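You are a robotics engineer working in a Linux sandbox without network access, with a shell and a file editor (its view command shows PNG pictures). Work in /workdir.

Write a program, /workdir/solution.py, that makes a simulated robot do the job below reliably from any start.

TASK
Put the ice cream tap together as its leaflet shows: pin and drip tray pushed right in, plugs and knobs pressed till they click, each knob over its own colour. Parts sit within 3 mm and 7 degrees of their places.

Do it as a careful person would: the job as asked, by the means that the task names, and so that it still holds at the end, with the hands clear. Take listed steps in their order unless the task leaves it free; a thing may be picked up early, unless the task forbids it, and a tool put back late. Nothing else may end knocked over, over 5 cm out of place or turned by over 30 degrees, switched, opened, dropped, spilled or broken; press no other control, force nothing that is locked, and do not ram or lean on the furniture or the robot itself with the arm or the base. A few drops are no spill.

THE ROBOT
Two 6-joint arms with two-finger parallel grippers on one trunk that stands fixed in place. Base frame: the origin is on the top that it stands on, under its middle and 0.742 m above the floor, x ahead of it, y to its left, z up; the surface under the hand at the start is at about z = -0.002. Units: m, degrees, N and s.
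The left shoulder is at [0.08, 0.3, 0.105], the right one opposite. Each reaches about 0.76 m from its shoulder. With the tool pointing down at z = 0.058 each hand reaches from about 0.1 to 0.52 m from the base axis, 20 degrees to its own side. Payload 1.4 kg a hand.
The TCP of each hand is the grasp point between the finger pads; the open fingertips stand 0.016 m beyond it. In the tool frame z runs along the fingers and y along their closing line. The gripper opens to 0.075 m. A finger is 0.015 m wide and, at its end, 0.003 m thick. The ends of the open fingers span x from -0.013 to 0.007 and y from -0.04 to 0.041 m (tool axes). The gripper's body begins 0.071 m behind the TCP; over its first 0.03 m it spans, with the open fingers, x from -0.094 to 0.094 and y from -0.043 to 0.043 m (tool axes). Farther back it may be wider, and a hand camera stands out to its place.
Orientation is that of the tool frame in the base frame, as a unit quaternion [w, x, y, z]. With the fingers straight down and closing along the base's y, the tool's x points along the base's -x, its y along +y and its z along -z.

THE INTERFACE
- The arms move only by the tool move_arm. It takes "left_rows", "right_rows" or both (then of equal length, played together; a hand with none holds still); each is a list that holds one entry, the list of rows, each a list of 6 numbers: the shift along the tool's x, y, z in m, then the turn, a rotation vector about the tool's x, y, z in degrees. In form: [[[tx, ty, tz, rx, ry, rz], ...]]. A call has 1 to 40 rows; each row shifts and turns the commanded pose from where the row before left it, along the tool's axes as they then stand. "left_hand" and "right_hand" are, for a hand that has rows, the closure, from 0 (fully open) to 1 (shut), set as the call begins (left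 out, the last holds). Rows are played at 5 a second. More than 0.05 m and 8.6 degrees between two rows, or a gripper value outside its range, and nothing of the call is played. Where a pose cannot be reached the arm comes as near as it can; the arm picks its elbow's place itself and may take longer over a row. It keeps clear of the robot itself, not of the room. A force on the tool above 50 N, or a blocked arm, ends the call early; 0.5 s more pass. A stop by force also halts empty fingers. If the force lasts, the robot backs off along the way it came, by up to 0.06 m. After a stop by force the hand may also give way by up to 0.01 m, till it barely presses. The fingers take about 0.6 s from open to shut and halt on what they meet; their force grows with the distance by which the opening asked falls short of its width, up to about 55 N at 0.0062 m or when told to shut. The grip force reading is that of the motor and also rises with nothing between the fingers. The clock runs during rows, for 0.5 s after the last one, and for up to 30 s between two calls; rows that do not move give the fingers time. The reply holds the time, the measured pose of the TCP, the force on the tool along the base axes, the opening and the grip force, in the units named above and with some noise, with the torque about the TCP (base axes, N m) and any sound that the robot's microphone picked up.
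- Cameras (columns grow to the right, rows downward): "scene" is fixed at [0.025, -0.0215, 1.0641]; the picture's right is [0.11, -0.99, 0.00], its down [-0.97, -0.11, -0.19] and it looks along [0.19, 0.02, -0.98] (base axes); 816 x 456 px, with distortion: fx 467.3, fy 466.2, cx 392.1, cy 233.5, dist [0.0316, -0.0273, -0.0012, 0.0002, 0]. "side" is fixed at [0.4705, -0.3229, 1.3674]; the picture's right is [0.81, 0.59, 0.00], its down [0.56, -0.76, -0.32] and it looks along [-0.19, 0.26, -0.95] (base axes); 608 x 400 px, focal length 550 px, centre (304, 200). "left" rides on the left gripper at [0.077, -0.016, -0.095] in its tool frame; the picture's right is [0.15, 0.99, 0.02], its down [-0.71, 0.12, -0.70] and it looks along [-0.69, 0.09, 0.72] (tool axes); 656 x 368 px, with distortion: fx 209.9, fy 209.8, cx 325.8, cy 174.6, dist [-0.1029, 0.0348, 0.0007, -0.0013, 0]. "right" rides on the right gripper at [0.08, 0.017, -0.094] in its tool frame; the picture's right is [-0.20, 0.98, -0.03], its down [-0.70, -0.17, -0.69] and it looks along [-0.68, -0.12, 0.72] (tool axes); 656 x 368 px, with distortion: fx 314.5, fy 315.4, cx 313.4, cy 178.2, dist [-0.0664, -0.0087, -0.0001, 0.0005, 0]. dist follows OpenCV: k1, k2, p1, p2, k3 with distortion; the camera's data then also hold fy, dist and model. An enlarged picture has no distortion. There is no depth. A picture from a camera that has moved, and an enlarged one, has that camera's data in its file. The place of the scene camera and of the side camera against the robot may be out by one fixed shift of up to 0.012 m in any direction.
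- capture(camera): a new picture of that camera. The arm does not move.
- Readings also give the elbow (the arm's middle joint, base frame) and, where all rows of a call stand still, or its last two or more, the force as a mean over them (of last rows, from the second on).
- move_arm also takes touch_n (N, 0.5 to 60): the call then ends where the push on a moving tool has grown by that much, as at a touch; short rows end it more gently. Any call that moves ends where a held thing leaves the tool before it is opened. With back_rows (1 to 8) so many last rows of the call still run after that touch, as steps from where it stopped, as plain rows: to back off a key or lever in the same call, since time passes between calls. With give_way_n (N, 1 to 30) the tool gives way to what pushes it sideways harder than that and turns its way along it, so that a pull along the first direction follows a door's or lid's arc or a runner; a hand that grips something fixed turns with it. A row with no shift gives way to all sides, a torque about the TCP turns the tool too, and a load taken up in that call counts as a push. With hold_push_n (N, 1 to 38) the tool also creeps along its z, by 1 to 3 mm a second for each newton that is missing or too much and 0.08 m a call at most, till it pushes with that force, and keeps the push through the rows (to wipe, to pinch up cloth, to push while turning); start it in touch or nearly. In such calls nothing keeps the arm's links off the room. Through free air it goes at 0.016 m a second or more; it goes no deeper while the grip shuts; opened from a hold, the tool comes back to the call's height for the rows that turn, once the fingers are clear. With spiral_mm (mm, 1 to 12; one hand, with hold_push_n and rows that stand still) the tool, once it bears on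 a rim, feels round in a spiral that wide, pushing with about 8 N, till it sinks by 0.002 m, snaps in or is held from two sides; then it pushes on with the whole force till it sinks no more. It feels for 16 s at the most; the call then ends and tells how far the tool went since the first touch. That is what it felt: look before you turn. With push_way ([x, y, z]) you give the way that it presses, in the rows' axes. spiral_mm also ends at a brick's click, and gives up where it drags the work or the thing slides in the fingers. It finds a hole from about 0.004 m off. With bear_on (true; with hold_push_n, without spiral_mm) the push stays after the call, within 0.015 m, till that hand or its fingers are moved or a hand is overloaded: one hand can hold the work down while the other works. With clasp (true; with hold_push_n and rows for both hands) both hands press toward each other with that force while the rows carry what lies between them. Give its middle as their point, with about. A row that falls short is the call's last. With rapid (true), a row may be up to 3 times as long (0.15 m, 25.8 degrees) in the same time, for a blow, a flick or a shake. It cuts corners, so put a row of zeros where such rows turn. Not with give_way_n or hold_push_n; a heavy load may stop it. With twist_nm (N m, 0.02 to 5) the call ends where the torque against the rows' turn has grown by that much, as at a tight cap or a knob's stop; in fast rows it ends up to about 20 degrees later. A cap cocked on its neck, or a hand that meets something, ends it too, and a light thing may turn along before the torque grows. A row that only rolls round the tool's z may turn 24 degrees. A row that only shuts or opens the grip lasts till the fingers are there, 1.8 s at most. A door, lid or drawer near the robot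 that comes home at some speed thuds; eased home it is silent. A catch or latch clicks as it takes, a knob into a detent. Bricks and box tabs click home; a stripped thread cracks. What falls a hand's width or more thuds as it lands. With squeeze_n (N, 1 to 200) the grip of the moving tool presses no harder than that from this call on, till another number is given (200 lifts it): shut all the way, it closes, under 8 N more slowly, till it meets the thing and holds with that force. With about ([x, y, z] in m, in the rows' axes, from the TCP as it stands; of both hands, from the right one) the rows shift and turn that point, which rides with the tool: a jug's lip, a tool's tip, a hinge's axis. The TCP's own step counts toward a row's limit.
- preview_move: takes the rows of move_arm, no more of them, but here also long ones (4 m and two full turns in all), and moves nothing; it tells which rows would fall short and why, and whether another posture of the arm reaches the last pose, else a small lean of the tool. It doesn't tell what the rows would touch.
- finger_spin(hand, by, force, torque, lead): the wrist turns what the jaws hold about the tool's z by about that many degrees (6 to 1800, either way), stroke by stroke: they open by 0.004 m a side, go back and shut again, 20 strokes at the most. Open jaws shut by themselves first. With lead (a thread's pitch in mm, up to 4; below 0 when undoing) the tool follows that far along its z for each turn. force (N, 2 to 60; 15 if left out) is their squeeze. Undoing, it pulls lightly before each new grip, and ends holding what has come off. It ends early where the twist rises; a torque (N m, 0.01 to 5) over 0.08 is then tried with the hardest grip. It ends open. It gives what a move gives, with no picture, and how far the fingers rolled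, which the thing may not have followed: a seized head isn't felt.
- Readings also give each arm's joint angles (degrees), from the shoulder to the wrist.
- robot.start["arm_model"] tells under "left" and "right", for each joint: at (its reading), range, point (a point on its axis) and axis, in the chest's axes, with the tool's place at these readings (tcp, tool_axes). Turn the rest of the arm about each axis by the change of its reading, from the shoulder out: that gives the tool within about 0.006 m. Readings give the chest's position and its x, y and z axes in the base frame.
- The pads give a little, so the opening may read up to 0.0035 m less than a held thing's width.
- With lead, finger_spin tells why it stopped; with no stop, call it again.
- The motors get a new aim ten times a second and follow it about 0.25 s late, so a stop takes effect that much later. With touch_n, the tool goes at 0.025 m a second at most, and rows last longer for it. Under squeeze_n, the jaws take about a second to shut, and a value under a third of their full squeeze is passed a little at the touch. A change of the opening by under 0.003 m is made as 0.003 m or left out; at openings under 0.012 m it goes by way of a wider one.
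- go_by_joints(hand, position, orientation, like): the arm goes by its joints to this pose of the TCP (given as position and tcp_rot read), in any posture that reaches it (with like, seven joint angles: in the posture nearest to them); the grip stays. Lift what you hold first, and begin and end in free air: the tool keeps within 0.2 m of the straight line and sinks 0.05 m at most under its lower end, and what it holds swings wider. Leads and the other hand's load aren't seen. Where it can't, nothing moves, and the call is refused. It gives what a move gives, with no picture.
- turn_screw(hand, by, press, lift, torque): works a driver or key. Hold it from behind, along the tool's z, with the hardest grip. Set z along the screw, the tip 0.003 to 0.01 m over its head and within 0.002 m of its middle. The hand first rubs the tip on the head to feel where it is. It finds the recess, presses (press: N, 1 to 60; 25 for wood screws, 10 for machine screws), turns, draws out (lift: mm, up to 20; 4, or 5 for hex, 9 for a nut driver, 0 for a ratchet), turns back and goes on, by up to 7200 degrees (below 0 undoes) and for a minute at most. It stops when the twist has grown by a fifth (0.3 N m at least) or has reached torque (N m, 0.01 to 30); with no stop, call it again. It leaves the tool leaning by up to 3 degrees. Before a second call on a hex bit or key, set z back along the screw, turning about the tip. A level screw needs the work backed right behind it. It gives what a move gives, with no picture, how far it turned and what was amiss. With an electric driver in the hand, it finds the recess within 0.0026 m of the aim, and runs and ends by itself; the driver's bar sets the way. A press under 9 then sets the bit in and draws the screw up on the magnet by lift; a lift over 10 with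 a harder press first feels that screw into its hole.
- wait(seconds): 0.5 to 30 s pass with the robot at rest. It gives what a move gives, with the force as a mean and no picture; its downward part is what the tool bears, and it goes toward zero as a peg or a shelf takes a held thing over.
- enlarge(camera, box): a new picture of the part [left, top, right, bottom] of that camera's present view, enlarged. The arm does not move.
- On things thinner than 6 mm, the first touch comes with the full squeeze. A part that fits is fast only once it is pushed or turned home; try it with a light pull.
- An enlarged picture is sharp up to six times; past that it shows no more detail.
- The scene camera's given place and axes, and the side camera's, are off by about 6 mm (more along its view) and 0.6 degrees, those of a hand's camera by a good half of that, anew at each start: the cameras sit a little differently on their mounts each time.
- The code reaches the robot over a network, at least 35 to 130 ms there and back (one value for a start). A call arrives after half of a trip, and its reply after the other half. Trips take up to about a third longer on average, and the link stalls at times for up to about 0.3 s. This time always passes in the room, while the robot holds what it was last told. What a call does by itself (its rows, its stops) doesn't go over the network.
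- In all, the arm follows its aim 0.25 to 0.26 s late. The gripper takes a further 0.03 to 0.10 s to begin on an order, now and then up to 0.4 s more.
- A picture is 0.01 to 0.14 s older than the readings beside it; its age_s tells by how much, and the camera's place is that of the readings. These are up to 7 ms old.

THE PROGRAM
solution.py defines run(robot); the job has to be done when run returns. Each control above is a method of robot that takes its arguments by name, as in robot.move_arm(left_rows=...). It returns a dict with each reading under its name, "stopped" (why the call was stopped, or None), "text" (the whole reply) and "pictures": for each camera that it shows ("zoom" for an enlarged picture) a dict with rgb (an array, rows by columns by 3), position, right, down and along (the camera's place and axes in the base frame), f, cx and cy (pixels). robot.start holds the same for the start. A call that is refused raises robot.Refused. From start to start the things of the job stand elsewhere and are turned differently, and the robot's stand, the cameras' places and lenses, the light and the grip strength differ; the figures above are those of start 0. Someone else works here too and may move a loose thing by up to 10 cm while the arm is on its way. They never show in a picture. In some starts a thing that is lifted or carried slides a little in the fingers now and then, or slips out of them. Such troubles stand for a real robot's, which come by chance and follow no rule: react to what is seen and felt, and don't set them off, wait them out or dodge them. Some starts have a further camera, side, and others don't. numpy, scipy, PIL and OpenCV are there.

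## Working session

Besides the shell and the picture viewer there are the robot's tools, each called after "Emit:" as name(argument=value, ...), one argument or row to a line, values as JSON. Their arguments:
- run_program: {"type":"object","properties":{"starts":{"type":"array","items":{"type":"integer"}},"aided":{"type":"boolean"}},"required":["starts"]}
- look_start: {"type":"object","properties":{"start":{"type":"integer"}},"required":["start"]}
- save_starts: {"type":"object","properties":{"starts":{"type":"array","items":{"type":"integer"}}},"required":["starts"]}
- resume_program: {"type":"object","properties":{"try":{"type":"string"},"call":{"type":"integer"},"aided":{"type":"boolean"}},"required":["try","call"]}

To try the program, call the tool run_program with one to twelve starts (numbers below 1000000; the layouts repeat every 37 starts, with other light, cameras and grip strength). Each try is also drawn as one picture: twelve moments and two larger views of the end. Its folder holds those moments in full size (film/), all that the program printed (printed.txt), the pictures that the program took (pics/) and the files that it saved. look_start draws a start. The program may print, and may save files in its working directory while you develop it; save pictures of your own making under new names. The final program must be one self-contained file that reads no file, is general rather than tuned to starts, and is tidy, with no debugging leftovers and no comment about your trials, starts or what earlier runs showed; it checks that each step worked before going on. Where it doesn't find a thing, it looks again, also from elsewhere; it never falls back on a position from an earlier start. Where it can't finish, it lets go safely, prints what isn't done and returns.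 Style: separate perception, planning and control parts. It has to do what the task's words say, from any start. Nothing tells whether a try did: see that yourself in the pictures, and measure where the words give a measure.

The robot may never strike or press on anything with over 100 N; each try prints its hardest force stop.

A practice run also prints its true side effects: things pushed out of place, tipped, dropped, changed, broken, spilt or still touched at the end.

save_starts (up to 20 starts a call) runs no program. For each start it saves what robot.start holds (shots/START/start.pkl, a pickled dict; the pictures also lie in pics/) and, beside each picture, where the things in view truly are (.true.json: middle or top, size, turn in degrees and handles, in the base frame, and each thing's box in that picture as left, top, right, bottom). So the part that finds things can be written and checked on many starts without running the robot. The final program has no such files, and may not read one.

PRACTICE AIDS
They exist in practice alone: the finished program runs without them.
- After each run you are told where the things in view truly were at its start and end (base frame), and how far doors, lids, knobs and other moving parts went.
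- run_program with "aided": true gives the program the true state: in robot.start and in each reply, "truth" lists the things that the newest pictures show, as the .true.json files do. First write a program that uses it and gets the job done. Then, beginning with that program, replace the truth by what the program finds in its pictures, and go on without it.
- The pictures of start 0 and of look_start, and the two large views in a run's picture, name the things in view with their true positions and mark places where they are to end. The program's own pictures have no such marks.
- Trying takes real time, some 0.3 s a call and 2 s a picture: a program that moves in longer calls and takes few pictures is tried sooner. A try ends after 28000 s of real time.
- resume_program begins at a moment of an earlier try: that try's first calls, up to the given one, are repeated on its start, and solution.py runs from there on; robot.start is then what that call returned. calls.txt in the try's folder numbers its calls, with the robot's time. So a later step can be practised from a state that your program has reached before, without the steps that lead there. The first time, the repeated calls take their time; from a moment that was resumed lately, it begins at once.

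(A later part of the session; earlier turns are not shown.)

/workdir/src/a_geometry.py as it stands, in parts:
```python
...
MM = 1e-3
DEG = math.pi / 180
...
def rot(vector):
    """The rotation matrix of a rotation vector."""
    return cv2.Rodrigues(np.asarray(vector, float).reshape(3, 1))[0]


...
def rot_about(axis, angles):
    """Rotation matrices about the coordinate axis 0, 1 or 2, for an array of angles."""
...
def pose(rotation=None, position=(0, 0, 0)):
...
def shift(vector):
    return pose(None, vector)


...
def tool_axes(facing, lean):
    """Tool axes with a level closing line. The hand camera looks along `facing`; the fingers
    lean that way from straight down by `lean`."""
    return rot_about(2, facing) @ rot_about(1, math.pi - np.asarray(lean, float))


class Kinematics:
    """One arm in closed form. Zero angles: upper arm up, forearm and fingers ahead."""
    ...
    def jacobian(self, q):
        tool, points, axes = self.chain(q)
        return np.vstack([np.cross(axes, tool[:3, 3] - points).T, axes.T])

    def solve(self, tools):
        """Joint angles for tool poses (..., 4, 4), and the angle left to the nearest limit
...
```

Emit:
run_program(
  starts=[0,1,2,3,5,7,8,9,14,16,17,19],
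)

```text
start 0: the program crashed; ended at 113 s after 73 calls; force stops 1, the hardest at 59 N; side effects: none; picture: runs/008_start0/film.png
truly, at the start (base frame, m): draw valve middle [0.157, 0.192, 0.041], turned -23.0 degrees; draw lever middle [0.191, 0.241, 0.03], turned 77.0 degrees; draw valve middle [0.434, 0.16, 0.041], turned 148.0 degrees; draw lever middle [0.126, -0.024, 0.03], turned -4.0 degrees; draw valve middle [0.331, -0.132, 0.041], turned 38.0 degrees; draw lever middle [0.505, -0.099, 0.03], turned -20.0 degrees; pivot pin middle [0.385, -0.19, 0.005], turned -172.0 degrees; drip tray middle [0.228, 0.001, 0.008], turned -73.0 degrees; lever knob middle [0.44, 0.299, 0.015], turned 136.0 degrees; lever knob middle [0.286, 0.232, 0.011], turned 29.0 degrees; lever knob middle [0.248, 0.164, 0.011], turned 163.0 degrees; bleed plug middle [0.197, -0.158, 0.017], turned 73.0 degrees; bleed plug middle [0.37, 0.171, 0.008], turned -67.0 degrees; spindle nut middle [0.287, 0.335, 0.009], turned 130.0 degrees; sump filter middle [0.356, 0.428, 0.026], turned 149.0 degrees; pump roller middle [0.301, -0.432, 0.055], turned 138.0 degrees
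truly, at the end (base frame, m): draw valve middle [0.157, 0.192, 0.041], turned -23.0 degrees; draw lever middle [0.191, 0.241, 0.03], turned 77.0 degrees; draw valve middle [0.434, 0.16, 0.041], turned 148.0 degrees; draw lever middle [0.126, -0.024, 0.03], turned -4.0 degrees; draw valve middle [0.331, -0.132, 0.041], turned 38.0 degrees; draw lever middle [0.505, -0.099, 0.03], turned -20.0 degrees; pivot pin middle [0.385, -0.19, 0.005], turned -172.0 degrees; drip tray middle [0.228, 0.001, 0.008], turned -73.0 degrees; lever knob middle [0.44, 0.299, 0.015], turned 136.0 degrees; lever knob middle [0.286, 0.232, 0.011], turned 29.0 degrees; lever knob middle [0.248, 0.164, 0.011], turned 163.0 degrees; bleed plug middle [0.197, -0.158, 0.017], turned 73.0 degrees; bleed plug middle [0.37, 0.171, 0.008], turned -67.0 degrees; pump roller middle [0.246, -0.277, 0.01], turned 87.0 degrees; pump roller middle [0.301, -0.432, 0.055], turned 138.0 degrees; detergent pump middle [0.279, -0.457, 0.048], turned -42.0 degrees
stopped in row 2 (right hand): the force on the tool passed its limit at 59 N (the readings are from after the stop); the commanded pose is now the measured one
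Traceback (most recent call last):
  File "solution.py", line 48, in run
    b.go([shift(d)@b.cmd],settle=3);print(((b.cmd-T)[:3,3]*1e3).round(1),((b.T-T)[:3,3]*1e3).round(1),(rotvec(b.T[:3,:3]@T[:3,:3].T)/DEG).round(1),b.last['right_mean force'],b.last['right_torque'],file=f)
                                                                                                                                                   ~~~~~~^^^^^^^^^^^^^^^^^^^^
KeyError: 'right_mean force'

start 1: the program ran to its end; ended at 65 s after 44 calls; force stops 0; side effects: none; picture: runs/008_start1/film.png
truly, at the start (base frame, m): draw valve middle [0.181, 0.241, 0.036], turned -163.0 degrees; draw lever middle [0.319, 0.325, 0.025], turned 22.0 degrees; draw valve middle [0.547, 0.313, 0.036], turned -54.0 degrees; draw lever middle [0.401, -0.09, 0.025], turned -33.0 degrees; draw valve middle [0.162, 0.124, 0.036], turned -24.0 degrees; draw lever middle [0.347, -0.235, 0.025], turned -171.0 degrees; pivot pin middle [0.399, -0.146, -0.001], turned -161.0 degrees; drip tray middle [0.216, 0.014, 0.002], turned -81.0 degrees; lever knob middle [0.389, 0.274, 0.005], turned -154.0 degrees; lever knob middle [0.369, 0.21, 0.009], turned 121.0 degrees; lever knob middle [0.45, 0.237, 0.005], turned 28.0 degrees; bleed plug middle [0.24, 0.357, 0.003], turned 159.0 degrees; bleed plug middle [0.24, 0.286, 0.003], turned -87.0 degrees; thumb nut middle [0.336, -0.343, 0.093], turned -107.0 degrees; sump filter middle [0.432, 0.382, 0.021], turned 118.0 degrees; worn roller middle [0.314, -0.377, 0.049], turned 73.0 degrees
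truly, at the end (base frame, m): draw valve middle [0.181, 0.241, 0.036], turned -163.0 degrees; draw lever middle [0.319, 0.325, 0.025], turned 22.0 degrees; draw valve middle [0.547, 0.313, 0.036], turned -54.0 degrees; draw lever middle [0.401, -0.09, 0.025], turned -33.0 degrees; draw valve middle [0.162, 0.124, 0.036], turned -24.0 degrees; draw lever middle [0.347, -0.235, 0.025], turned -171.0 degrees; pivot pin middle [0.399, -0.146, -0.001], turned -161.0 degrees; drip tray middle [0.216, 0.014, 0.002], turned -81.0 degrees; lever knob middle [0.389, 0.274, 0.005], turned -154.0 degrees; lever knob middle [0.369, 0.21, 0.009], turned 121.0 degrees; lever knob middle [0.45, 0.237, 0.005], turned 28.0 degrees; bleed plug middle [0.24, 0.357, 0.003], turned 159.0 degrees; bleed plug middle [0.24, 0.286, 0.003], turned -87.0 degrees; thumb nut middle [0.302, -0.455, 0.093], turned -107.0 degrees; thumb nut middle [0.336, -0.343, 0.093], turned -107.0 degrees; pump cover middle [0.319, -0.399, 0.067], turned -107.0 degrees

start 2: the program ran to its end; ended at 64 s after 44 calls; force stops 0; side effects: none; picture: runs/008_start2/film.png
truly, at the start (base frame, m): draw valve middle [0.161, 0.088, 0.033], turned 163.0 degrees; draw lever middle [0.366, -0.194, 0.023], turned -79.0 degrees; draw valve middle [0.425, -0.192, 0.033], turned 36.0 degrees; draw lever middle [0.13, -0.167, 0.023], turned 35.0 degrees; draw valve middle [0.399, 0.167, 0.033], turned 121.0 degrees; draw lever middle [0.471, 0.059, 0.023], turned -56.0 degrees; pivot pin middle [0.365, -0.243, -0.003], turned -179.0 degrees; drip tray middle [0.146, -0.024, 0.001], turned 177.0 degrees; lever knob middle [0.195, 0.165, 0.003], turned -149.0 degrees; lever knob middle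 [0.369, 0.206, 0.003], turned -123.0 degrees; lever knob middle [0.342, 0.148, 0.003], turned 159.0 degrees; bleed plug middle [0.155, 0.244, 0.001], turned 155.0 degrees; bleed plug middle [0.237, 0.256, 0.001], turned 37.0 degrees; sump filter middle [0.399, 0.311, 0.021], turned 89.0 degrees; spindle nut middle [0.332, 0.284, 0.0], turned 62.0 degrees; rinse jet middle [0.415, 0.411, 0.0], turned 146.0 degrees
truly, at the end (base frame, m): draw valve middle [0.161, 0.088, 0.033], turned 163.0 degrees; draw lever middle [0.366, -0.194, 0.023], turned -79.0 degrees; draw valve middle [0.425, -0.192, 0.033], turned 36.0 degrees; draw lever middle [0.13, -0.167, 0.023], turned 35.0 degrees; draw valve middle [0.399, 0.167, 0.033], turned 121.0 degrees; draw lever middle [0.471, 0.059, 0.023], turned -56.0 degrees; pivot pin middle [0.365, -0.243, -0.003], turned -179.0 degrees; drip tray middle [0.146, -0.024, 0.001], turned 177.0 degrees; lever knob middle [0.195, 0.165, 0.003], turned -149.0 degrees; lever knob middle [0.369, 0.206, 0.003], turned -123.0 degrees; lever knob middle [0.342, 0.148, 0.003], turned 159.0 degrees; bleed plug middle [0.155, 0.244, 0.001], turned 155.0 degrees; bleed plug middle [0.237, 0.256, 0.001], turned 37.0 degrees; thumb nut middle [0.218, -0.424, 0.09], turned -54.0 degrees; pump cover middle [0.251, -0.471, 0.065], turned -54.0 degrees; thumb nut middle [0.285, -0.518, 0.09], turned -54.0 degrees

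start 3: the program ran to its end; ended at 62 s after 44 calls; force stops 0; side effects: none; picture: runs/008_start3/film.png
truly, at the start (base frame, m): draw valve middle [0.18, -0.22, 0.038], turned 115.0 degrees; draw lever middle [0.314, 0.131, 0.027], turned 6.0 degrees; draw valve middle [0.277, -0.379, 0.038], turned 42.0 degrees; draw lever middle [0.15, 0.18, 0.027], turned 158.0 degrees; draw valve middle [0.323, 0.231, 0.038], turned 118.0 degrees; draw lever middle [0.421, -0.222, 0.027], turned 83.0 degrees; pivot pin middle [0.359, -0.286, 0.002], turned 160.0 degrees; drip tray middle [0.169, -0.023, 0.005], turned 81.0 degrees; lever knob middle [0.44, 0.054, 0.012], turned 56.0 degrees; lever knob middle [0.509, 0.111, 0.008], turned 129.0 degrees; lever knob middle [0.358, 0.123, 0.008], turned -44.0 degrees; bleed plug middle [0.542, 0.154, 0.005], turned 120.0 degrees; bleed plug middle [0.399, 0.21, 0.005], turned 81.0 degrees; spindle nut middle [0.4, 0.287, 0.005], turned 134.0 degrees; rinse jet middle [0.396, 0.337, 0.004], turned 116.0 degrees; sump filter middle [0.483, 0.267, 0.023], turned 59.0 degrees
truly, at the end (base frame, m): draw valve middle [0.18, -0.22, 0.038], turned 115.0 degrees; draw lever middle [0.314, 0.131, 0.027], turned 6.0 degrees; draw valve middle [0.277, -0.379, 0.038], turned 42.0 degrees; draw lever middle [0.15, 0.18, 0.027], turned 158.0 degrees; draw valve middle [0.323, 0.231, 0.038], turned 118.0 degrees; draw lever middle [0.421, -0.222, 0.027], turned 83.0 degrees; pivot pin middle [0.359, -0.286, 0.002], turned 160.0 degrees; drip tray middle [0.169, -0.023, 0.005], turned 81.0 degrees; lever knob middle [0.44, 0.054, 0.012], turned 56.0 degrees; lever knob middle [0.509, 0.111, 0.008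], turned 129.0 degrees; lever knob middle [0.358, 0.123, 0.008], turned -44.0 degrees; bleed plug middle [0.542, 0.154, 0.005], turned 120.0 degrees; bleed plug middle [0.399, 0.21, 0.005], turned 81.0 degrees; thumb nut middle [0.203, -0.43, 0.102], turned -116.0 degrees; pump cover middle [0.175, -0.485, 0.074], turned -116.0 degrees; roller retainer middle [0.181, -0.488, 0.075], turned -116.0 degrees

start 5: the program ran to its end; ended at 61 s after 44 calls; force stops 0; side effects: none; picture: runs/008_start5/film.png
truly, at the start (base frame, m): draw valve middle [0.268, 0.063, 0.039], turned -87.0 degrees; draw lever middle [0.177, 0.086, 0.029], turned -148.0 degrees; draw valve middle [0.418, -0.158, 0.039], turned -15.0 degrees; draw lever middle [0.46, 0.198, 0.029], turned -114.0 degrees; draw valve middle [0.511, 0.0, 0.039], turned -75.0 degrees; draw lever middle [0.367, 0.129, 0.029], turned -28.0 degrees; pivot pin middle [0.419, -0.242, 0.004], turned -162.0 degrees; drip tray middle [0.271, -0.089, 0.008], turned -78.0 degrees; lever knob middle [0.28, 0.118, 0.01], turned -168.0 degrees; lever knob middle [0.31, 0.156, 0.01], turned -49.0 degrees; lever knob middle [0.454, 0.14, 0.01], turned -131.0 degrees; bleed plug middle [0.243, 0.157, 0.008], turned -11.0 degrees; bleed plug middle [0.389, 0.248, 0.008], turned -32.0 degrees; sump filter middle [0.365, 0.316, 0.024], turned 131.0 degrees; thumb nut middle [0.391, -0.424, 0.101], turned -74.0 degrees; pump roller middle [0.339, -0.316, 0.01], turned 97.0 degrees
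truly, at the end (base frame, m): draw valve middle [0.268, 0.063, 0.039], turned -87.0 degrees; draw lever middle [0.177, 0.086, 0.029], turned -148.0 degrees; draw valve middle [0.418, -0.158, 0.039], turned -15.0 degrees; draw lever middle [0.46, 0.198, 0.029], turned -114.0 degrees; draw valve middle [0.511, 0.0, 0.039], turned -75.0 degrees; draw lever middle [0.367, 0.129, 0.029], turned -28.0 degrees; pivot pin middle [0.419, -0.242, 0.004], turned -162.0 degrees; drip tray middle [0.271, -0.089, 0.008], turned -78.0 degrees; lever knob middle [0.28, 0.118, 0.01], turned -168.0 degrees; lever knob middle [0.31, 0.156, 0.01], turned -49.0 degrees; lever knob middle [0.454, 0.14, 0.01], turned -131.0 degrees; bleed plug middle [0.243, 0.157, 0.008], turned -11.0 degrees; bleed plug middle [0.389, 0.248, 0.008], turned -32.0 degrees; thumb nut middle [0.391, -0.424, 0.101], turned -74.0 degrees; pump cover middle [0.408, -0.482, 0.075], turned -74.0 degrees; roller retainer middle [0.413, -0.48, 0.076], turned -74.0 degrees

start 7: the program ran to its end; ended at 62 s after 44 calls; force stops 0; side effects: none; picture: runs/008_start7/film.png
truly, at the start (base frame, m): draw valve middle [0.129, -0.004, 0.043], turned -144.0 degrees; draw lever middle [0.2, 0.015, 0.031], turned 111.0 degrees; draw valve middle [0.15, -0.068, 0.043], turned -97.0 degrees; draw lever middle [0.381, -0.384, 0.031], turned -70.0 degrees; draw valve middle [0.131, -0.148, 0.043], turned -176.0 degrees; draw lever middle [0.324, 0.089, 0.031], turned -40.0 degrees; pivot pin middle [0.439, -0.314, 0.004], turned -174.0 degrees; drip tray middle [0.253, -0.128, 0.008], turned -80.0 degrees; lever knob middle [0.453, 0.119, 0.01], turned -30.0 degrees; lever knob middle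 [0.431, 0.072, 0.01], turned -103.0 degrees; lever knob middle [0.355, 0.026, 0.01], turned -89.0 degrees; bleed plug middle [0.27, 0.103, 0.008], turned 82.0 degrees; bleed plug middle [0.403, 0.197, 0.008], turned -25.0 degrees; sump filter middle [0.438, 0.25, 0.025], turned 61.0 degrees; rinse jet middle [0.359, 0.333, 0.006], turned 102.0 degrees; rinse jet middle [0.316, 0.293, 0.006], turned 62.0 degrees
truly, at the end (base frame, m): draw valve middle [0.129, -0.004, 0.043], turned -144.0 degrees; draw lever middle [0.2, 0.015, 0.031], turned 111.0 degrees; draw valve middle [0.15, -0.068, 0.043], turned -97.0 degrees; draw lever middle [0.381, -0.384, 0.031], turned -70.0 degrees; draw valve middle [0.131, -0.148, 0.043], turned -176.0 degrees; draw lever middle [0.324, 0.089, 0.031], turned -40.0 degrees; pivot pin middle [0.439, -0.314, 0.004], turned -174.0 degrees; drip tray middle [0.253, -0.128, 0.008], turned -80.0 degrees; lever knob middle [0.453, 0.119, 0.01], turned -30.0 degrees; lever knob middle [0.431, 0.072, 0.01], turned -103.0 degrees; lever knob middle [0.355, 0.026, 0.01], turned -89.0 degrees; bleed plug middle [0.27, 0.103, 0.008], turned 82.0 degrees; bleed plug middle [0.403, 0.197, 0.008], turned -25.0 degrees; thumb nut middle [0.332, -0.498, 0.098], turned -46.0 degrees; rinse arm middle [0.307, 0.372, 0.008], turned -170.0 degrees; pump cover middle [0.373, -0.541, 0.072], turned -46.0 degrees

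start 8: the program ran to its end; ended at 62 s after 44 calls; force stops 0; side effects: none; picture: runs/008_start8/film.png
truly, at the start (base frame, m): draw valve middle [0.234, 0.172, 0.036], turned -51.0 degrees; draw lever middle [0.386, -0.11, 0.025], turned -153.0 degrees; draw valve middle [0.165, -0.172, 0.036], turned -37.0 degrees; draw lever middle [0.39, 0.19, 0.025], turned -123.0 degrees; draw valve middle [0.156, 0.209, 0.036], turned 0.0 degrees; draw lever middle [0.328, -0.262, 0.025], turned 149.0 degrees; pivot pin middle [0.353, -0.157, 0.0], turned 176.0 degrees; drip tray middle [0.165, 0.03, 0.003], turned -73.0 degrees; lever knob middle [0.263, 0.216, 0.006], turned 84.0 degrees; lever knob middle [0.33, 0.246, 0.006], turned -118.0 degrees; lever knob middle [0.178, 0.256, 0.006], turned 1.0 degrees; bleed plug middle [0.294, 0.316, 0.004], turned 20.0 degrees; bleed plug middle [0.498, 0.351, 0.004], turned 0.0 degrees; thumb nut middle [0.224, -0.373, 0.098], turned -75.0 degrees; sump filter middle [0.382, 0.393, 0.022], turned 86.0 degrees; pump roller middle [0.213, -0.315, 0.005], turned 62.0 degrees
truly, at the end (base frame, m): draw valve middle [0.234, 0.172, 0.036], turned -51.0 degrees; draw lever middle [0.386, -0.11, 0.025], turned -153.0 degrees; draw valve middle [0.165, -0.172, 0.036], turned -37.0 degrees; draw lever middle [0.39, 0.19, 0.025], turned -123.0 degrees; draw valve middle [0.156, 0.209, 0.036], turned 0.0 degrees; draw lever middle [0.328, -0.262, 0.025], turned 149.0 degrees; pivot pin middle [0.353, -0.157, 0.0], turned 176.0 degrees; drip tray middle [0.165, 0.03, 0.003], turned -73.0 degrees; lever knob middle [0.263, 0.216, 0.006], turned 84.0 degrees; lever knob middle [0.33, 0.246, 0.006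], turned -118.0 degrees; lever knob middle [0.178, 0.256, 0.006], turned 1.0 degrees; bleed plug middle [0.294, 0.316, 0.004], turned 20.0 degrees; bleed plug middle [0.498, 0.351, 0.004], turned 0.0 degrees; thumb nut middle [0.224, -0.373, 0.098], turned -75.0 degrees; thumb nut middle [0.255, -0.49, 0.098], turned -75.0 degrees; pump cover middle [0.239, -0.432, 0.071], turned -75.0 degrees

start 9: the program ran to its end; ended at 62 s after 44 calls; force stops 0; side effects: none; picture: runs/008_start9/film.png
truly, at the start (base frame, m): draw valve middle [0.193, 0.127, 0.039], turned -1.0 degrees; draw lever middle [0.26, -0.187, 0.028], turned 61.0 degrees; draw valve middle [0.477, 0.285, 0.039], turned -156.0 degrees; draw lever middle [0.516, -0.073, 0.028], turned -33.0 degrees; draw valve middle [0.295, 0.226, 0.039], turned 172.0 degrees; draw lever middle [0.259, 0.027, 0.028], turned 64.0 degrees; pivot pin middle [0.396, -0.213, 0.003], turned -178.0 degrees; drip tray middle [0.139, -0.038, 0.006], turned 71.0 degrees; lever knob middle [0.252, 0.191, 0.009], turned -40.0 degrees; lever knob middle [0.266, 0.102, 0.013], turned 125.0 degrees; lever knob middle [0.389, 0.202, 0.009], turned 47.0 degrees; bleed plug middle [0.231, 0.294, 0.007], turned 102.0 degrees; bleed plug middle [0.378, 0.154, 0.007], turned 165.0 degrees; thumb nut middle [0.317, -0.366, 0.097], turned -86.0 degrees; sump filter middle [0.4, 0.384, 0.026], turned 91.0 degrees; pump roller middle [0.344, -0.423, 0.053], turned 94.0 degrees
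truly, at the end (base frame, m): draw valve middle [0.193, 0.127, 0.039], turned -1.0 degrees; draw lever middle [0.26, -0.187, 0.028], turned 61.0 degrees; draw valve middle [0.477, 0.285, 0.039], turned -156.0 degrees; draw lever middle [0.516, -0.073, 0.028], turned -33.0 degrees; draw valve middle [0.295, 0.226, 0.039], turned 172.0 degrees; draw lever middle [0.259, 0.027, 0.028], turned 64.0 degrees; pivot pin middle [0.396, -0.213, 0.003], turned -178.0 degrees; drip tray middle [0.139, -0.038, 0.006], turned 71.0 degrees; lever knob middle [0.252, 0.191, 0.009], turned -40.0 degrees; lever knob middle [0.266, 0.102, 0.013], turned 125.0 degrees; lever knob middle [0.389, 0.202, 0.009], turned 47.0 degrees; bleed plug middle [0.231, 0.294, 0.007], turned 102.0 degrees; bleed plug middle [0.378, 0.154, 0.007], turned 165.0 degrees; thumb nut middle [0.317, -0.366, 0.097], turned -86.0 degrees; thumb nut middle [0.326, -0.483, 0.097], turned -86.0 degrees; pump cover middle [0.321, -0.425, 0.071], turned -86.0 degrees

start 14: the program ran to its end; ended at 62 s after 44 calls; force stops 0; side effects: none; picture: runs/008_start14/film.png
truly, at the start (base frame, m): draw valve middle [0.25, 0.021, 0.038], turned 72.0 degrees; draw lever middle [0.133, 0.155, 0.027], turned -65.0 degrees; draw valve middle [0.294, -0.418, 0.038], turned 11.0 degrees; draw lever middle [0.426, 0.024, 0.027], turned -169.0 degrees; draw valve middle [0.384, -0.309, 0.038], turned 41.0 degrees; draw lever middle [0.378, 0.018, 0.027], turned 17.0 degrees; pivot pin middle [0.425, -0.361, 0.002], turned -166.0 degrees; drip tray middle [0.211, -0.13, 0.006], turned -80.0 degrees; lever knob middle [0.383, 0.102, 0.008], turned -135.0 degrees; lever knob middle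 [0.141, -0.027, 0.008], turned -32.0 degrees; lever knob middle [0.453, 0.11, 0.008], turned 180.0 degrees; bleed plug middle [0.295, 0.027, 0.006], turned -92.0 degrees; bleed plug middle [0.247, 0.119, 0.006], turned 126.0 degrees; rinse jet middle [0.333, 0.283, 0.005], turned 111.0 degrees; rinse jet middle [0.312, 0.246, 0.005], turned 55.0 degrees; rinse arm middle [0.311, 0.338, 0.007], turned -170.0 degrees
truly, at the end (base frame, m): draw valve middle [0.25, 0.021, 0.038], turned 72.0 degrees; draw lever middle [0.133, 0.155, 0.027], turned -65.0 degrees; draw valve middle [0.294, -0.418, 0.038], turned 11.0 degrees; draw lever middle [0.426, 0.024, 0.027], turned -169.0 degrees; draw valve middle [0.384, -0.309, 0.038], turned 41.0 degrees; draw lever middle [0.378, 0.018, 0.027], turned 17.0 degrees; pivot pin middle [0.425, -0.361, 0.002], turned -166.0 degrees; drip tray middle [0.211, -0.13, 0.006], turned -80.0 degrees; lever knob middle [0.383, 0.102, 0.008], turned -135.0 degrees; lever knob middle [0.141, -0.027, 0.008], turned -32.0 degrees; lever knob middle [0.453, 0.11, 0.008], turned 180.0 degrees; bleed plug middle [0.295, 0.027, 0.006], turned -92.0 degrees; bleed plug middle [0.247, 0.119, 0.006], turned 126.0 degrees; thumb nut middle [0.314, -0.556, 0.101], turned -80.0 degrees; pump roller middle [0.286, -0.466, 0.008], turned 124.0 degrees; rinse arm middle [0.311, 0.338, 0.007], turned -170.0 degrees

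start 16: the program ran to its end; ended at 62 s after 44 calls; force stops 0; side effects: none; picture: runs/008_start16/film.png
truly, at the start (base frame, m): draw valve middle [0.266, -0.206, 0.034], turned -91.0 degrees; draw lever middle [0.16, 0.126, 0.023], turned 91.0 degrees; draw valve middle [0.229, 0.081, 0.034], turned 169.0 degrees; draw lever middle [0.382, 0.096, 0.023], turned 27.0 degrees; draw valve middle [0.28, 0.213, 0.034], turned 106.0 degrees; draw lever middle [0.159, -0.229, 0.023], turned 134.0 degrees; pivot pin middle [0.299, -0.25, 0.0], turned 169.0 degrees; drip tray middle [0.151, -0.099, 0.003], turned -114.0 degrees; lever knob middle [0.294, 0.161, 0.005], turned -104.0 degrees; lever knob middle [0.246, 0.152, 0.009], turned 94.0 degrees; lever knob middle [0.379, 0.161, 0.005], turned -179.0 degrees; bleed plug middle [0.355, 0.255, 0.003], turned -95.0 degrees; bleed plug middle [0.419, 0.258, 0.003], turned -21.0 degrees; spindle nut middle [0.353, 0.342, 0.003], turned 74.0 degrees; sump filter middle [0.476, 0.355, 0.022], turned 96.0 degrees; rinse jet middle [0.391, 0.415, 0.003], turned 40.0 degrees
truly, at the end (base frame, m): draw valve middle [0.266, -0.206, 0.034], turned -91.0 degrees; draw lever middle [0.16, 0.126, 0.023], turned 91.0 degrees; draw valve middle [0.229, 0.081, 0.034], turned 169.0 degrees; draw lever middle [0.382, 0.096, 0.023], turned 27.0 degrees; draw valve middle [0.28, 0.213, 0.034], turned 106.0 degrees; draw lever middle [0.159, -0.229, 0.023], turned 134.0 degrees; pivot pin middle [0.299, -0.25, 0.0], turned 169.0 degrees; drip tray middle [0.151, -0.099, 0.003], turned -114.0 degrees; lever knob middle [0.294, 0.161, 0.005], turned -104.0 degrees; lever knob middle [0.246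, 0.152, 0.009], turned 94.0 degrees; lever knob middle [0.379, 0.161, 0.005], turned -179.0 degrees; bleed plug middle [0.355, 0.255, 0.003], turned -95.0 degrees; bleed plug middle [0.419, 0.258, 0.003], turned -21.0 degrees; thumb nut middle [0.192, -0.393, 0.095], turned -89.0 degrees; pump cover middle [0.193, -0.452, 0.069], turned -89.0 degrees; thumb nut middle [0.193, -0.511, 0.095], turned -89.0 degrees

start 17: the program ran to its end; ended at 65 s after 44 calls; force stops 0; side effects: none; picture: runs/008_start17/film.png
truly, at the start (base frame, m): draw valve middle [0.177, 0.011, 0.031], turned -20.0 degrees; draw lever middle [0.461, 0.008, 0.02], turned -137.0 degrees; draw valve middle [0.487, -0.309, 0.031], turned 65.0 degrees; draw lever middle [0.207, -0.331, 0.02], turned 37.0 degrees; draw valve middle [0.246, -0.121, 0.031], turned 159.0 degrees; draw lever middle [0.396, 0.041, 0.02], turned 50.0 degrees; pivot pin middle [0.359, -0.317, -0.003], turned -160.0 degrees; drip tray middle [0.111, -0.121, 0.0], turned 120.0 degrees; lever knob middle [0.357, 0.105, 0.002], turned -161.0 degrees; lever knob middle [0.444, 0.093, 0.002], turned -164.0 degrees; lever knob middle [0.329, 0.05, 0.002], turned 152.0 degrees; bleed plug middle [0.216, 0.095, 0.0], turned -74.0 degrees; bleed plug middle [0.532, 0.16, 0.0], turned -18.0 degrees; sump filter middle [0.416, 0.269, 0.021], turned 42.0 degrees; ice cream tap middle [0.36, -0.12, 0.053], turned -84.0 degrees; rinse jet middle [0.328, 0.322, 0.0], turned 130.0 degrees
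truly, at the end (base frame, m): draw valve middle [0.177, 0.011, 0.031], turned -20.0 degrees; draw lever middle [0.461, 0.008, 0.02], turned -137.0 degrees; draw valve middle [0.487, -0.309, 0.031], turned 65.0 degrees; draw lever middle [0.207, -0.331, 0.02], turned 37.0 degrees; draw valve middle [0.246, -0.121, 0.031], turned 159.0 degrees; draw lever middle [0.396, 0.041, 0.02], turned 50.0 degrees; pivot pin middle [0.359, -0.317, -0.003], turned -160.0 degrees; drip tray middle [0.111, -0.121, 0.0], turned 120.0 degrees; lever knob middle [0.357, 0.105, 0.002], turned -161.0 degrees; lever knob middle [0.444, 0.093, 0.002], turned -164.0 degrees; lever knob middle [0.329, 0.05, 0.002], turned 152.0 degrees; bleed plug middle [0.216, 0.095, 0.0], turned -74.0 degrees; bleed plug middle [0.532, 0.16, 0.0], turned -18.0 degrees; thumb nut middle [0.257, -0.503, 0.096], turned -100.0 degrees; pump cover middle [0.246, -0.563, 0.069], turned -100.0 degrees; roller retainer middle [0.252, -0.564, 0.07], turned -100.0 degrees

start 19: the program ran to its end; ended at 61 s after 44 calls; force stops 0; side effects: none; picture: runs/008_start19/film.png
truly, at the start (base frame, m): draw valve middle [0.52, -0.233, 0.044], turned -145.0 degrees; draw lever middle [0.248, -0.477, 0.032], turned 83.0 degrees; draw valve middle [0.351, -0.216, 0.044], turned 110.0 degrees; draw lever middle [0.382, -0.179, 0.032], turned 50.0 degrees; draw valve middle [0.41, -0.486, 0.044], turned 77.0 degrees; draw lever middle [0.527, -0.491, 0.032], turned 56.0 degrees; pivot pin middle [0.472, -0.547, 0.006], turned -174.0 degrees; drip tray middle [0.275, -0.338, 0.01], turned -86.0 degrees; lever knob middle [0.397, -0.104, 0.012], turned 12.0 degrees; lever knob middle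 [0.24, -0.141, 0.012], turned -71.0 degrees; lever knob middle [0.478, -0.156, 0.012], turned -131.0 degrees; bleed plug middle [0.293, -0.096, 0.01], turned -15.0 degrees; bleed plug middle [0.49, -0.106, 0.01], turned 150.0 degrees; glasswasher sump middle [0.318, 0.334, 0.072], turned -91.0 degrees; ice cream tap middle [0.426, -0.346, 0.069], turned -80.0 degrees; leaflet middle [0.567, 0.354, 0.132], turned -82.0 degrees
truly, at the end (base frame, m): draw valve middle [0.52, -0.233, 0.044], turned -145.0 degrees; draw lever middle [0.248, -0.477, 0.032], turned 83.0 degrees; draw valve middle [0.351, -0.216, 0.044], turned 110.0 degrees; draw lever middle [0.382, -0.179, 0.032], turned 50.0 degrees; draw valve middle [0.41, -0.486, 0.044], turned 77.0 degrees; draw lever middle [0.527, -0.491, 0.032], turned 56.0 degrees; pivot pin middle [0.472, -0.547, 0.006], turned -174.0 degrees; drip tray middle [0.275, -0.338, 0.01], turned -86.0 degrees; lever knob middle [0.397, -0.104, 0.012], turned 12.0 degrees; lever knob middle [0.24, -0.141, 0.012], turned -71.0 degrees; lever knob middle [0.478, -0.156, 0.012], turned -131.0 degrees; bleed plug middle [0.293, -0.096, 0.01], turned -15.0 degrees; bleed plug middle [0.49, -0.106, 0.01], turned 150.0 degrees; glasswasher sump middle [0.318, 0.334, 0.072], turned -91.0 degrees; ice cream tap middle [0.426, -0.346, 0.069], turned -80.0 degrees; leaflet middle [0.567, 0.354, 0.132], turned -82.0 degrees
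```

```bash
cd /workdir; cat runs/008_start0/press.txt; ls -l --time-style=full-iso runs/008*/data.pkl | awk '{print $7,$9}'
```

```text
[ 0.  0. -5.] [ 1.6 -0.5 -3.2] [ 0.  -0.1 -0.1] [-0.34, -0.06, 1.3] [-0.01, 0.02, 0.0]
[  0.   0. -10.] [ 2.  -0.1 -7.1] [ 0.1 -0.2  0. ] [0.58, -0.23, 1.63] [0.0, 0.05, 0.02]
[  0.   0. -15.] [  2.4   0.  -12.1] [ 0.1 -0.2  0. ] [-0.19, 0.03, 1.8] [-0.02, 0.03, 0.0]
[  0.   0. -20.] [  2.4   0.5 -12.4] [ 0.1 -0.2  0.1] [-5.72, -0.73, 9.72] [0.03, -0.04, 0.02]
[  0.   0. -25.] [  2.4   0.4 -12.6] [ 0.1 -0.2  0. ] [-9.12, -0.73, 15.29] [0.02, 0.02, 0.01]
[  0.   0. -30.] [  2.3   0.4 -12.9] [ 0.1 -0.9  0. ] [-12.97, -1.19, 20.88] [0.07, 0.07, 0.03]
[  0.   0. -35.] [  1.4   0.3 -15.9] [ 0.1 -0.7  0. ] [-15.65, -1.02, 24.26] [0.06, 0.17, 0.04]
[  0.   0. -40.] [  1.3   0.8 -16.2] [ 0.1 -0.9  0. ] [-21.44, -1.67, 32.37] [0.04, 0.05, 0.01]
[  3.   0. -40.] [  1.4   0.5 -16.2] [ 0.1 -0.9  0. ] [-25.31, -1.51, 31.86] [0.08, 0.07, 0.0]
[  6.   0. -40.] [  1.5  -0.2 -16.3] [ 0.  -0.7  0. ] [-27.96, -1.24, 33.82] [0.02, 0.02, 0.01]
[  3.   0. -40.] [  1.5   0.  -16.3] [ 0.  -0.7  0. ] [-24.85, -1.17, 33.66] [0.02, 0.14, -0.02]
[  0.   0. -40.] [  1.4   0.4 -16.2] [ 0.1 -0.9  0. ] [-20.79, -0.75, 30.93] [-0.04, 0.19, -0.01]
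[  0.   3. -40.] [  1.    1.2 -16.5] [-0.3 -0.9  0. ] [-20.55, -2.11, 30.12] [0.0, 0.2, 0.04]
[  0.   6. -40.] [  1.1   1.7 -16.5] [-1.  -0.9  0.1] [-19.06, -2.09, 28.25] [-0.02, 0.16, 0.09]
[  0.   6. 110.] [  0.2   4.4 104.6] [-0.5  0.7 -0.2] [-0.16, -0.4, -1.81] [-0.02, -0.04, -0.01]
[ 0.  0. -5.] [ 1.6 -0.2 -3. ] [-0.5 -0.1  0.3] [-0.12, 0.29, 1.86] [-0.02, 0.06, 0.0]
[  0.   0. -10.] [ 1.2 -0.2 -8.4] [-0.5 -0.1  0.3] [-0.06, 0.91, 1.75] [0.01, 0.03, 0.01]
[  0.   0. -15.] [  1.5  -0.1 -12.3] [-0.5 -0.1  0.3] [0.08, 0.94, 1.96] [-0.04, 0.04, -0.06]
[  0.   0. -20.] [  1.9   0.  -15.3] [-0.5 -0.4  0.3] [-6.26, -1.15, 7.08] [0.01, 0.0, 0.01]
[  0.   0. -25.] [  1.5   0.9 -15.8] [ 0.  -1.1  0.6] [-14.23, -3.59, 15.27] [-0.01, 0.14, 0.08]
[  0.   0. -30.] [  0.5   0.6 -19.3] [ 0.8 -1.4  0.9] [-21.75, -5.77, 20.7] [0.06, -0.06, 0.03]
[  0.   0. -35.] [  0.3   0.5 -19.8] [ 1.2 -2.2  0.9] [-29.51, -7.78, 27.65] [0.01, 0.05, 0.04]
01:30:13.865245925 runs/008_start1/data.pkl
01:31:12.841248745 runs/008_start14/data.pkl
01:31:16.021248897 runs/008_start16/data.pkl
01:30:25.281246471 runs/008_start17/data.pkl
01:30:23.269246375 runs/008_start19/data.pkl
01:30:19.449200788 runs/008_start2/data.pkl
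01:30:48.525247582 runs/008_start3/data.pkl
01:30:50.453247674 runs/008_start5/data.pkl
01:30:45.017247414 runs/008_start7/data.pkl
01:31:14.573248827 runs/008_start8/data.pkl
01:30:48.521247582 runs/008_start9/data.pkl
```

```bash
cd /workdir && cat > tmp/ks.py <<'EOF'
import sys,re;sys.path.insert(0,'/workdir/dev')
from basic import *
np.set_printoptions(precision=2,linewidth=200)
st=pickle.load(open('shots/0/start.pkl','rb'));k=Kinematics(st['arm_model']['right'],np.array([0,0,.105]))
for i,l in enumerate(open('runs/008_start0/press.txt')):
    v=np.array(re.findall(r'-?\d+\.?\d*',l),float).reshape(5,3)
    T=pose(tool_axes(0,(40 if i<15 else 45)*DEG)@rot_about(2,(0 if i<15 else 90)*DEG),[0.37,-0.28,.025])
    qc=k.solve(shift(v[0]*MM)@T)[0];q=k.solve(pose(rot(v[2]*DEG)@T[:3,:3],T[:3,3]+v[1]*MM))[0]
    if i in(2,4,5,7,9,11,13,17,19,21): print(i,(q-qc)/DEG,k.jacobian(q).T@np.r_[v[3],v[4]])
EOF
python3 tmp/ks.py
```

```text
2 [-0.1  -0.02 -0.67  0.47  0.13 -0.02] [ 0.01 -0.48 -0.5  -0.15 -0.01 -0.01]
4 [-0.01 -1.7  -1.94  3.43  0.07  0.05] [-0.03 -3.61 -1.78  0.11 -0.07 -0.03]
5 [ 0.03 -3.   -1.79  3.89 -0.    0.04] [-0.08 -4.84 -2.24  0.22 -0.09 -0.03]
7 [ 0.15 -4.7  -2.34  6.14 -0.08  0.13] [-0.06 -7.33 -2.9   0.57 -0.17 -0.05]
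9 [ 0.08 -5.9  -1.29  6.5  -0.1   0.02] [ 0.18 -7.17 -1.07  1.76 -0.07 -0.05]
11 [ 0.05 -4.69 -2.35  6.13 -0.02  0.06] [ 0.18 -6.84 -2.54  0.74 -0.08 -0.05]
13 [-0.38 -4.73 -2.21  6.08 -0.52 -1.07] [-0.15 -6.23 -2.24  0.72 -0.31 -0.2 ]
17 [ 0.15 -0.43 -0.61  0.91 -0.23 -0.45] [ 0.23 -0.52 -0.62 -0.28  0.16  0.08]
19 [-0.11 -2.23 -0.44  1.61  0.6  -0.4 ] [-0.74 -2.93 -0.09 -0.11  0.4  -0.01]
21 [-1.25 -3.95  0.16  1.82  2.58 -0.44] [-1.77 -5.    1.25  0.    0.7  -0.01]
```

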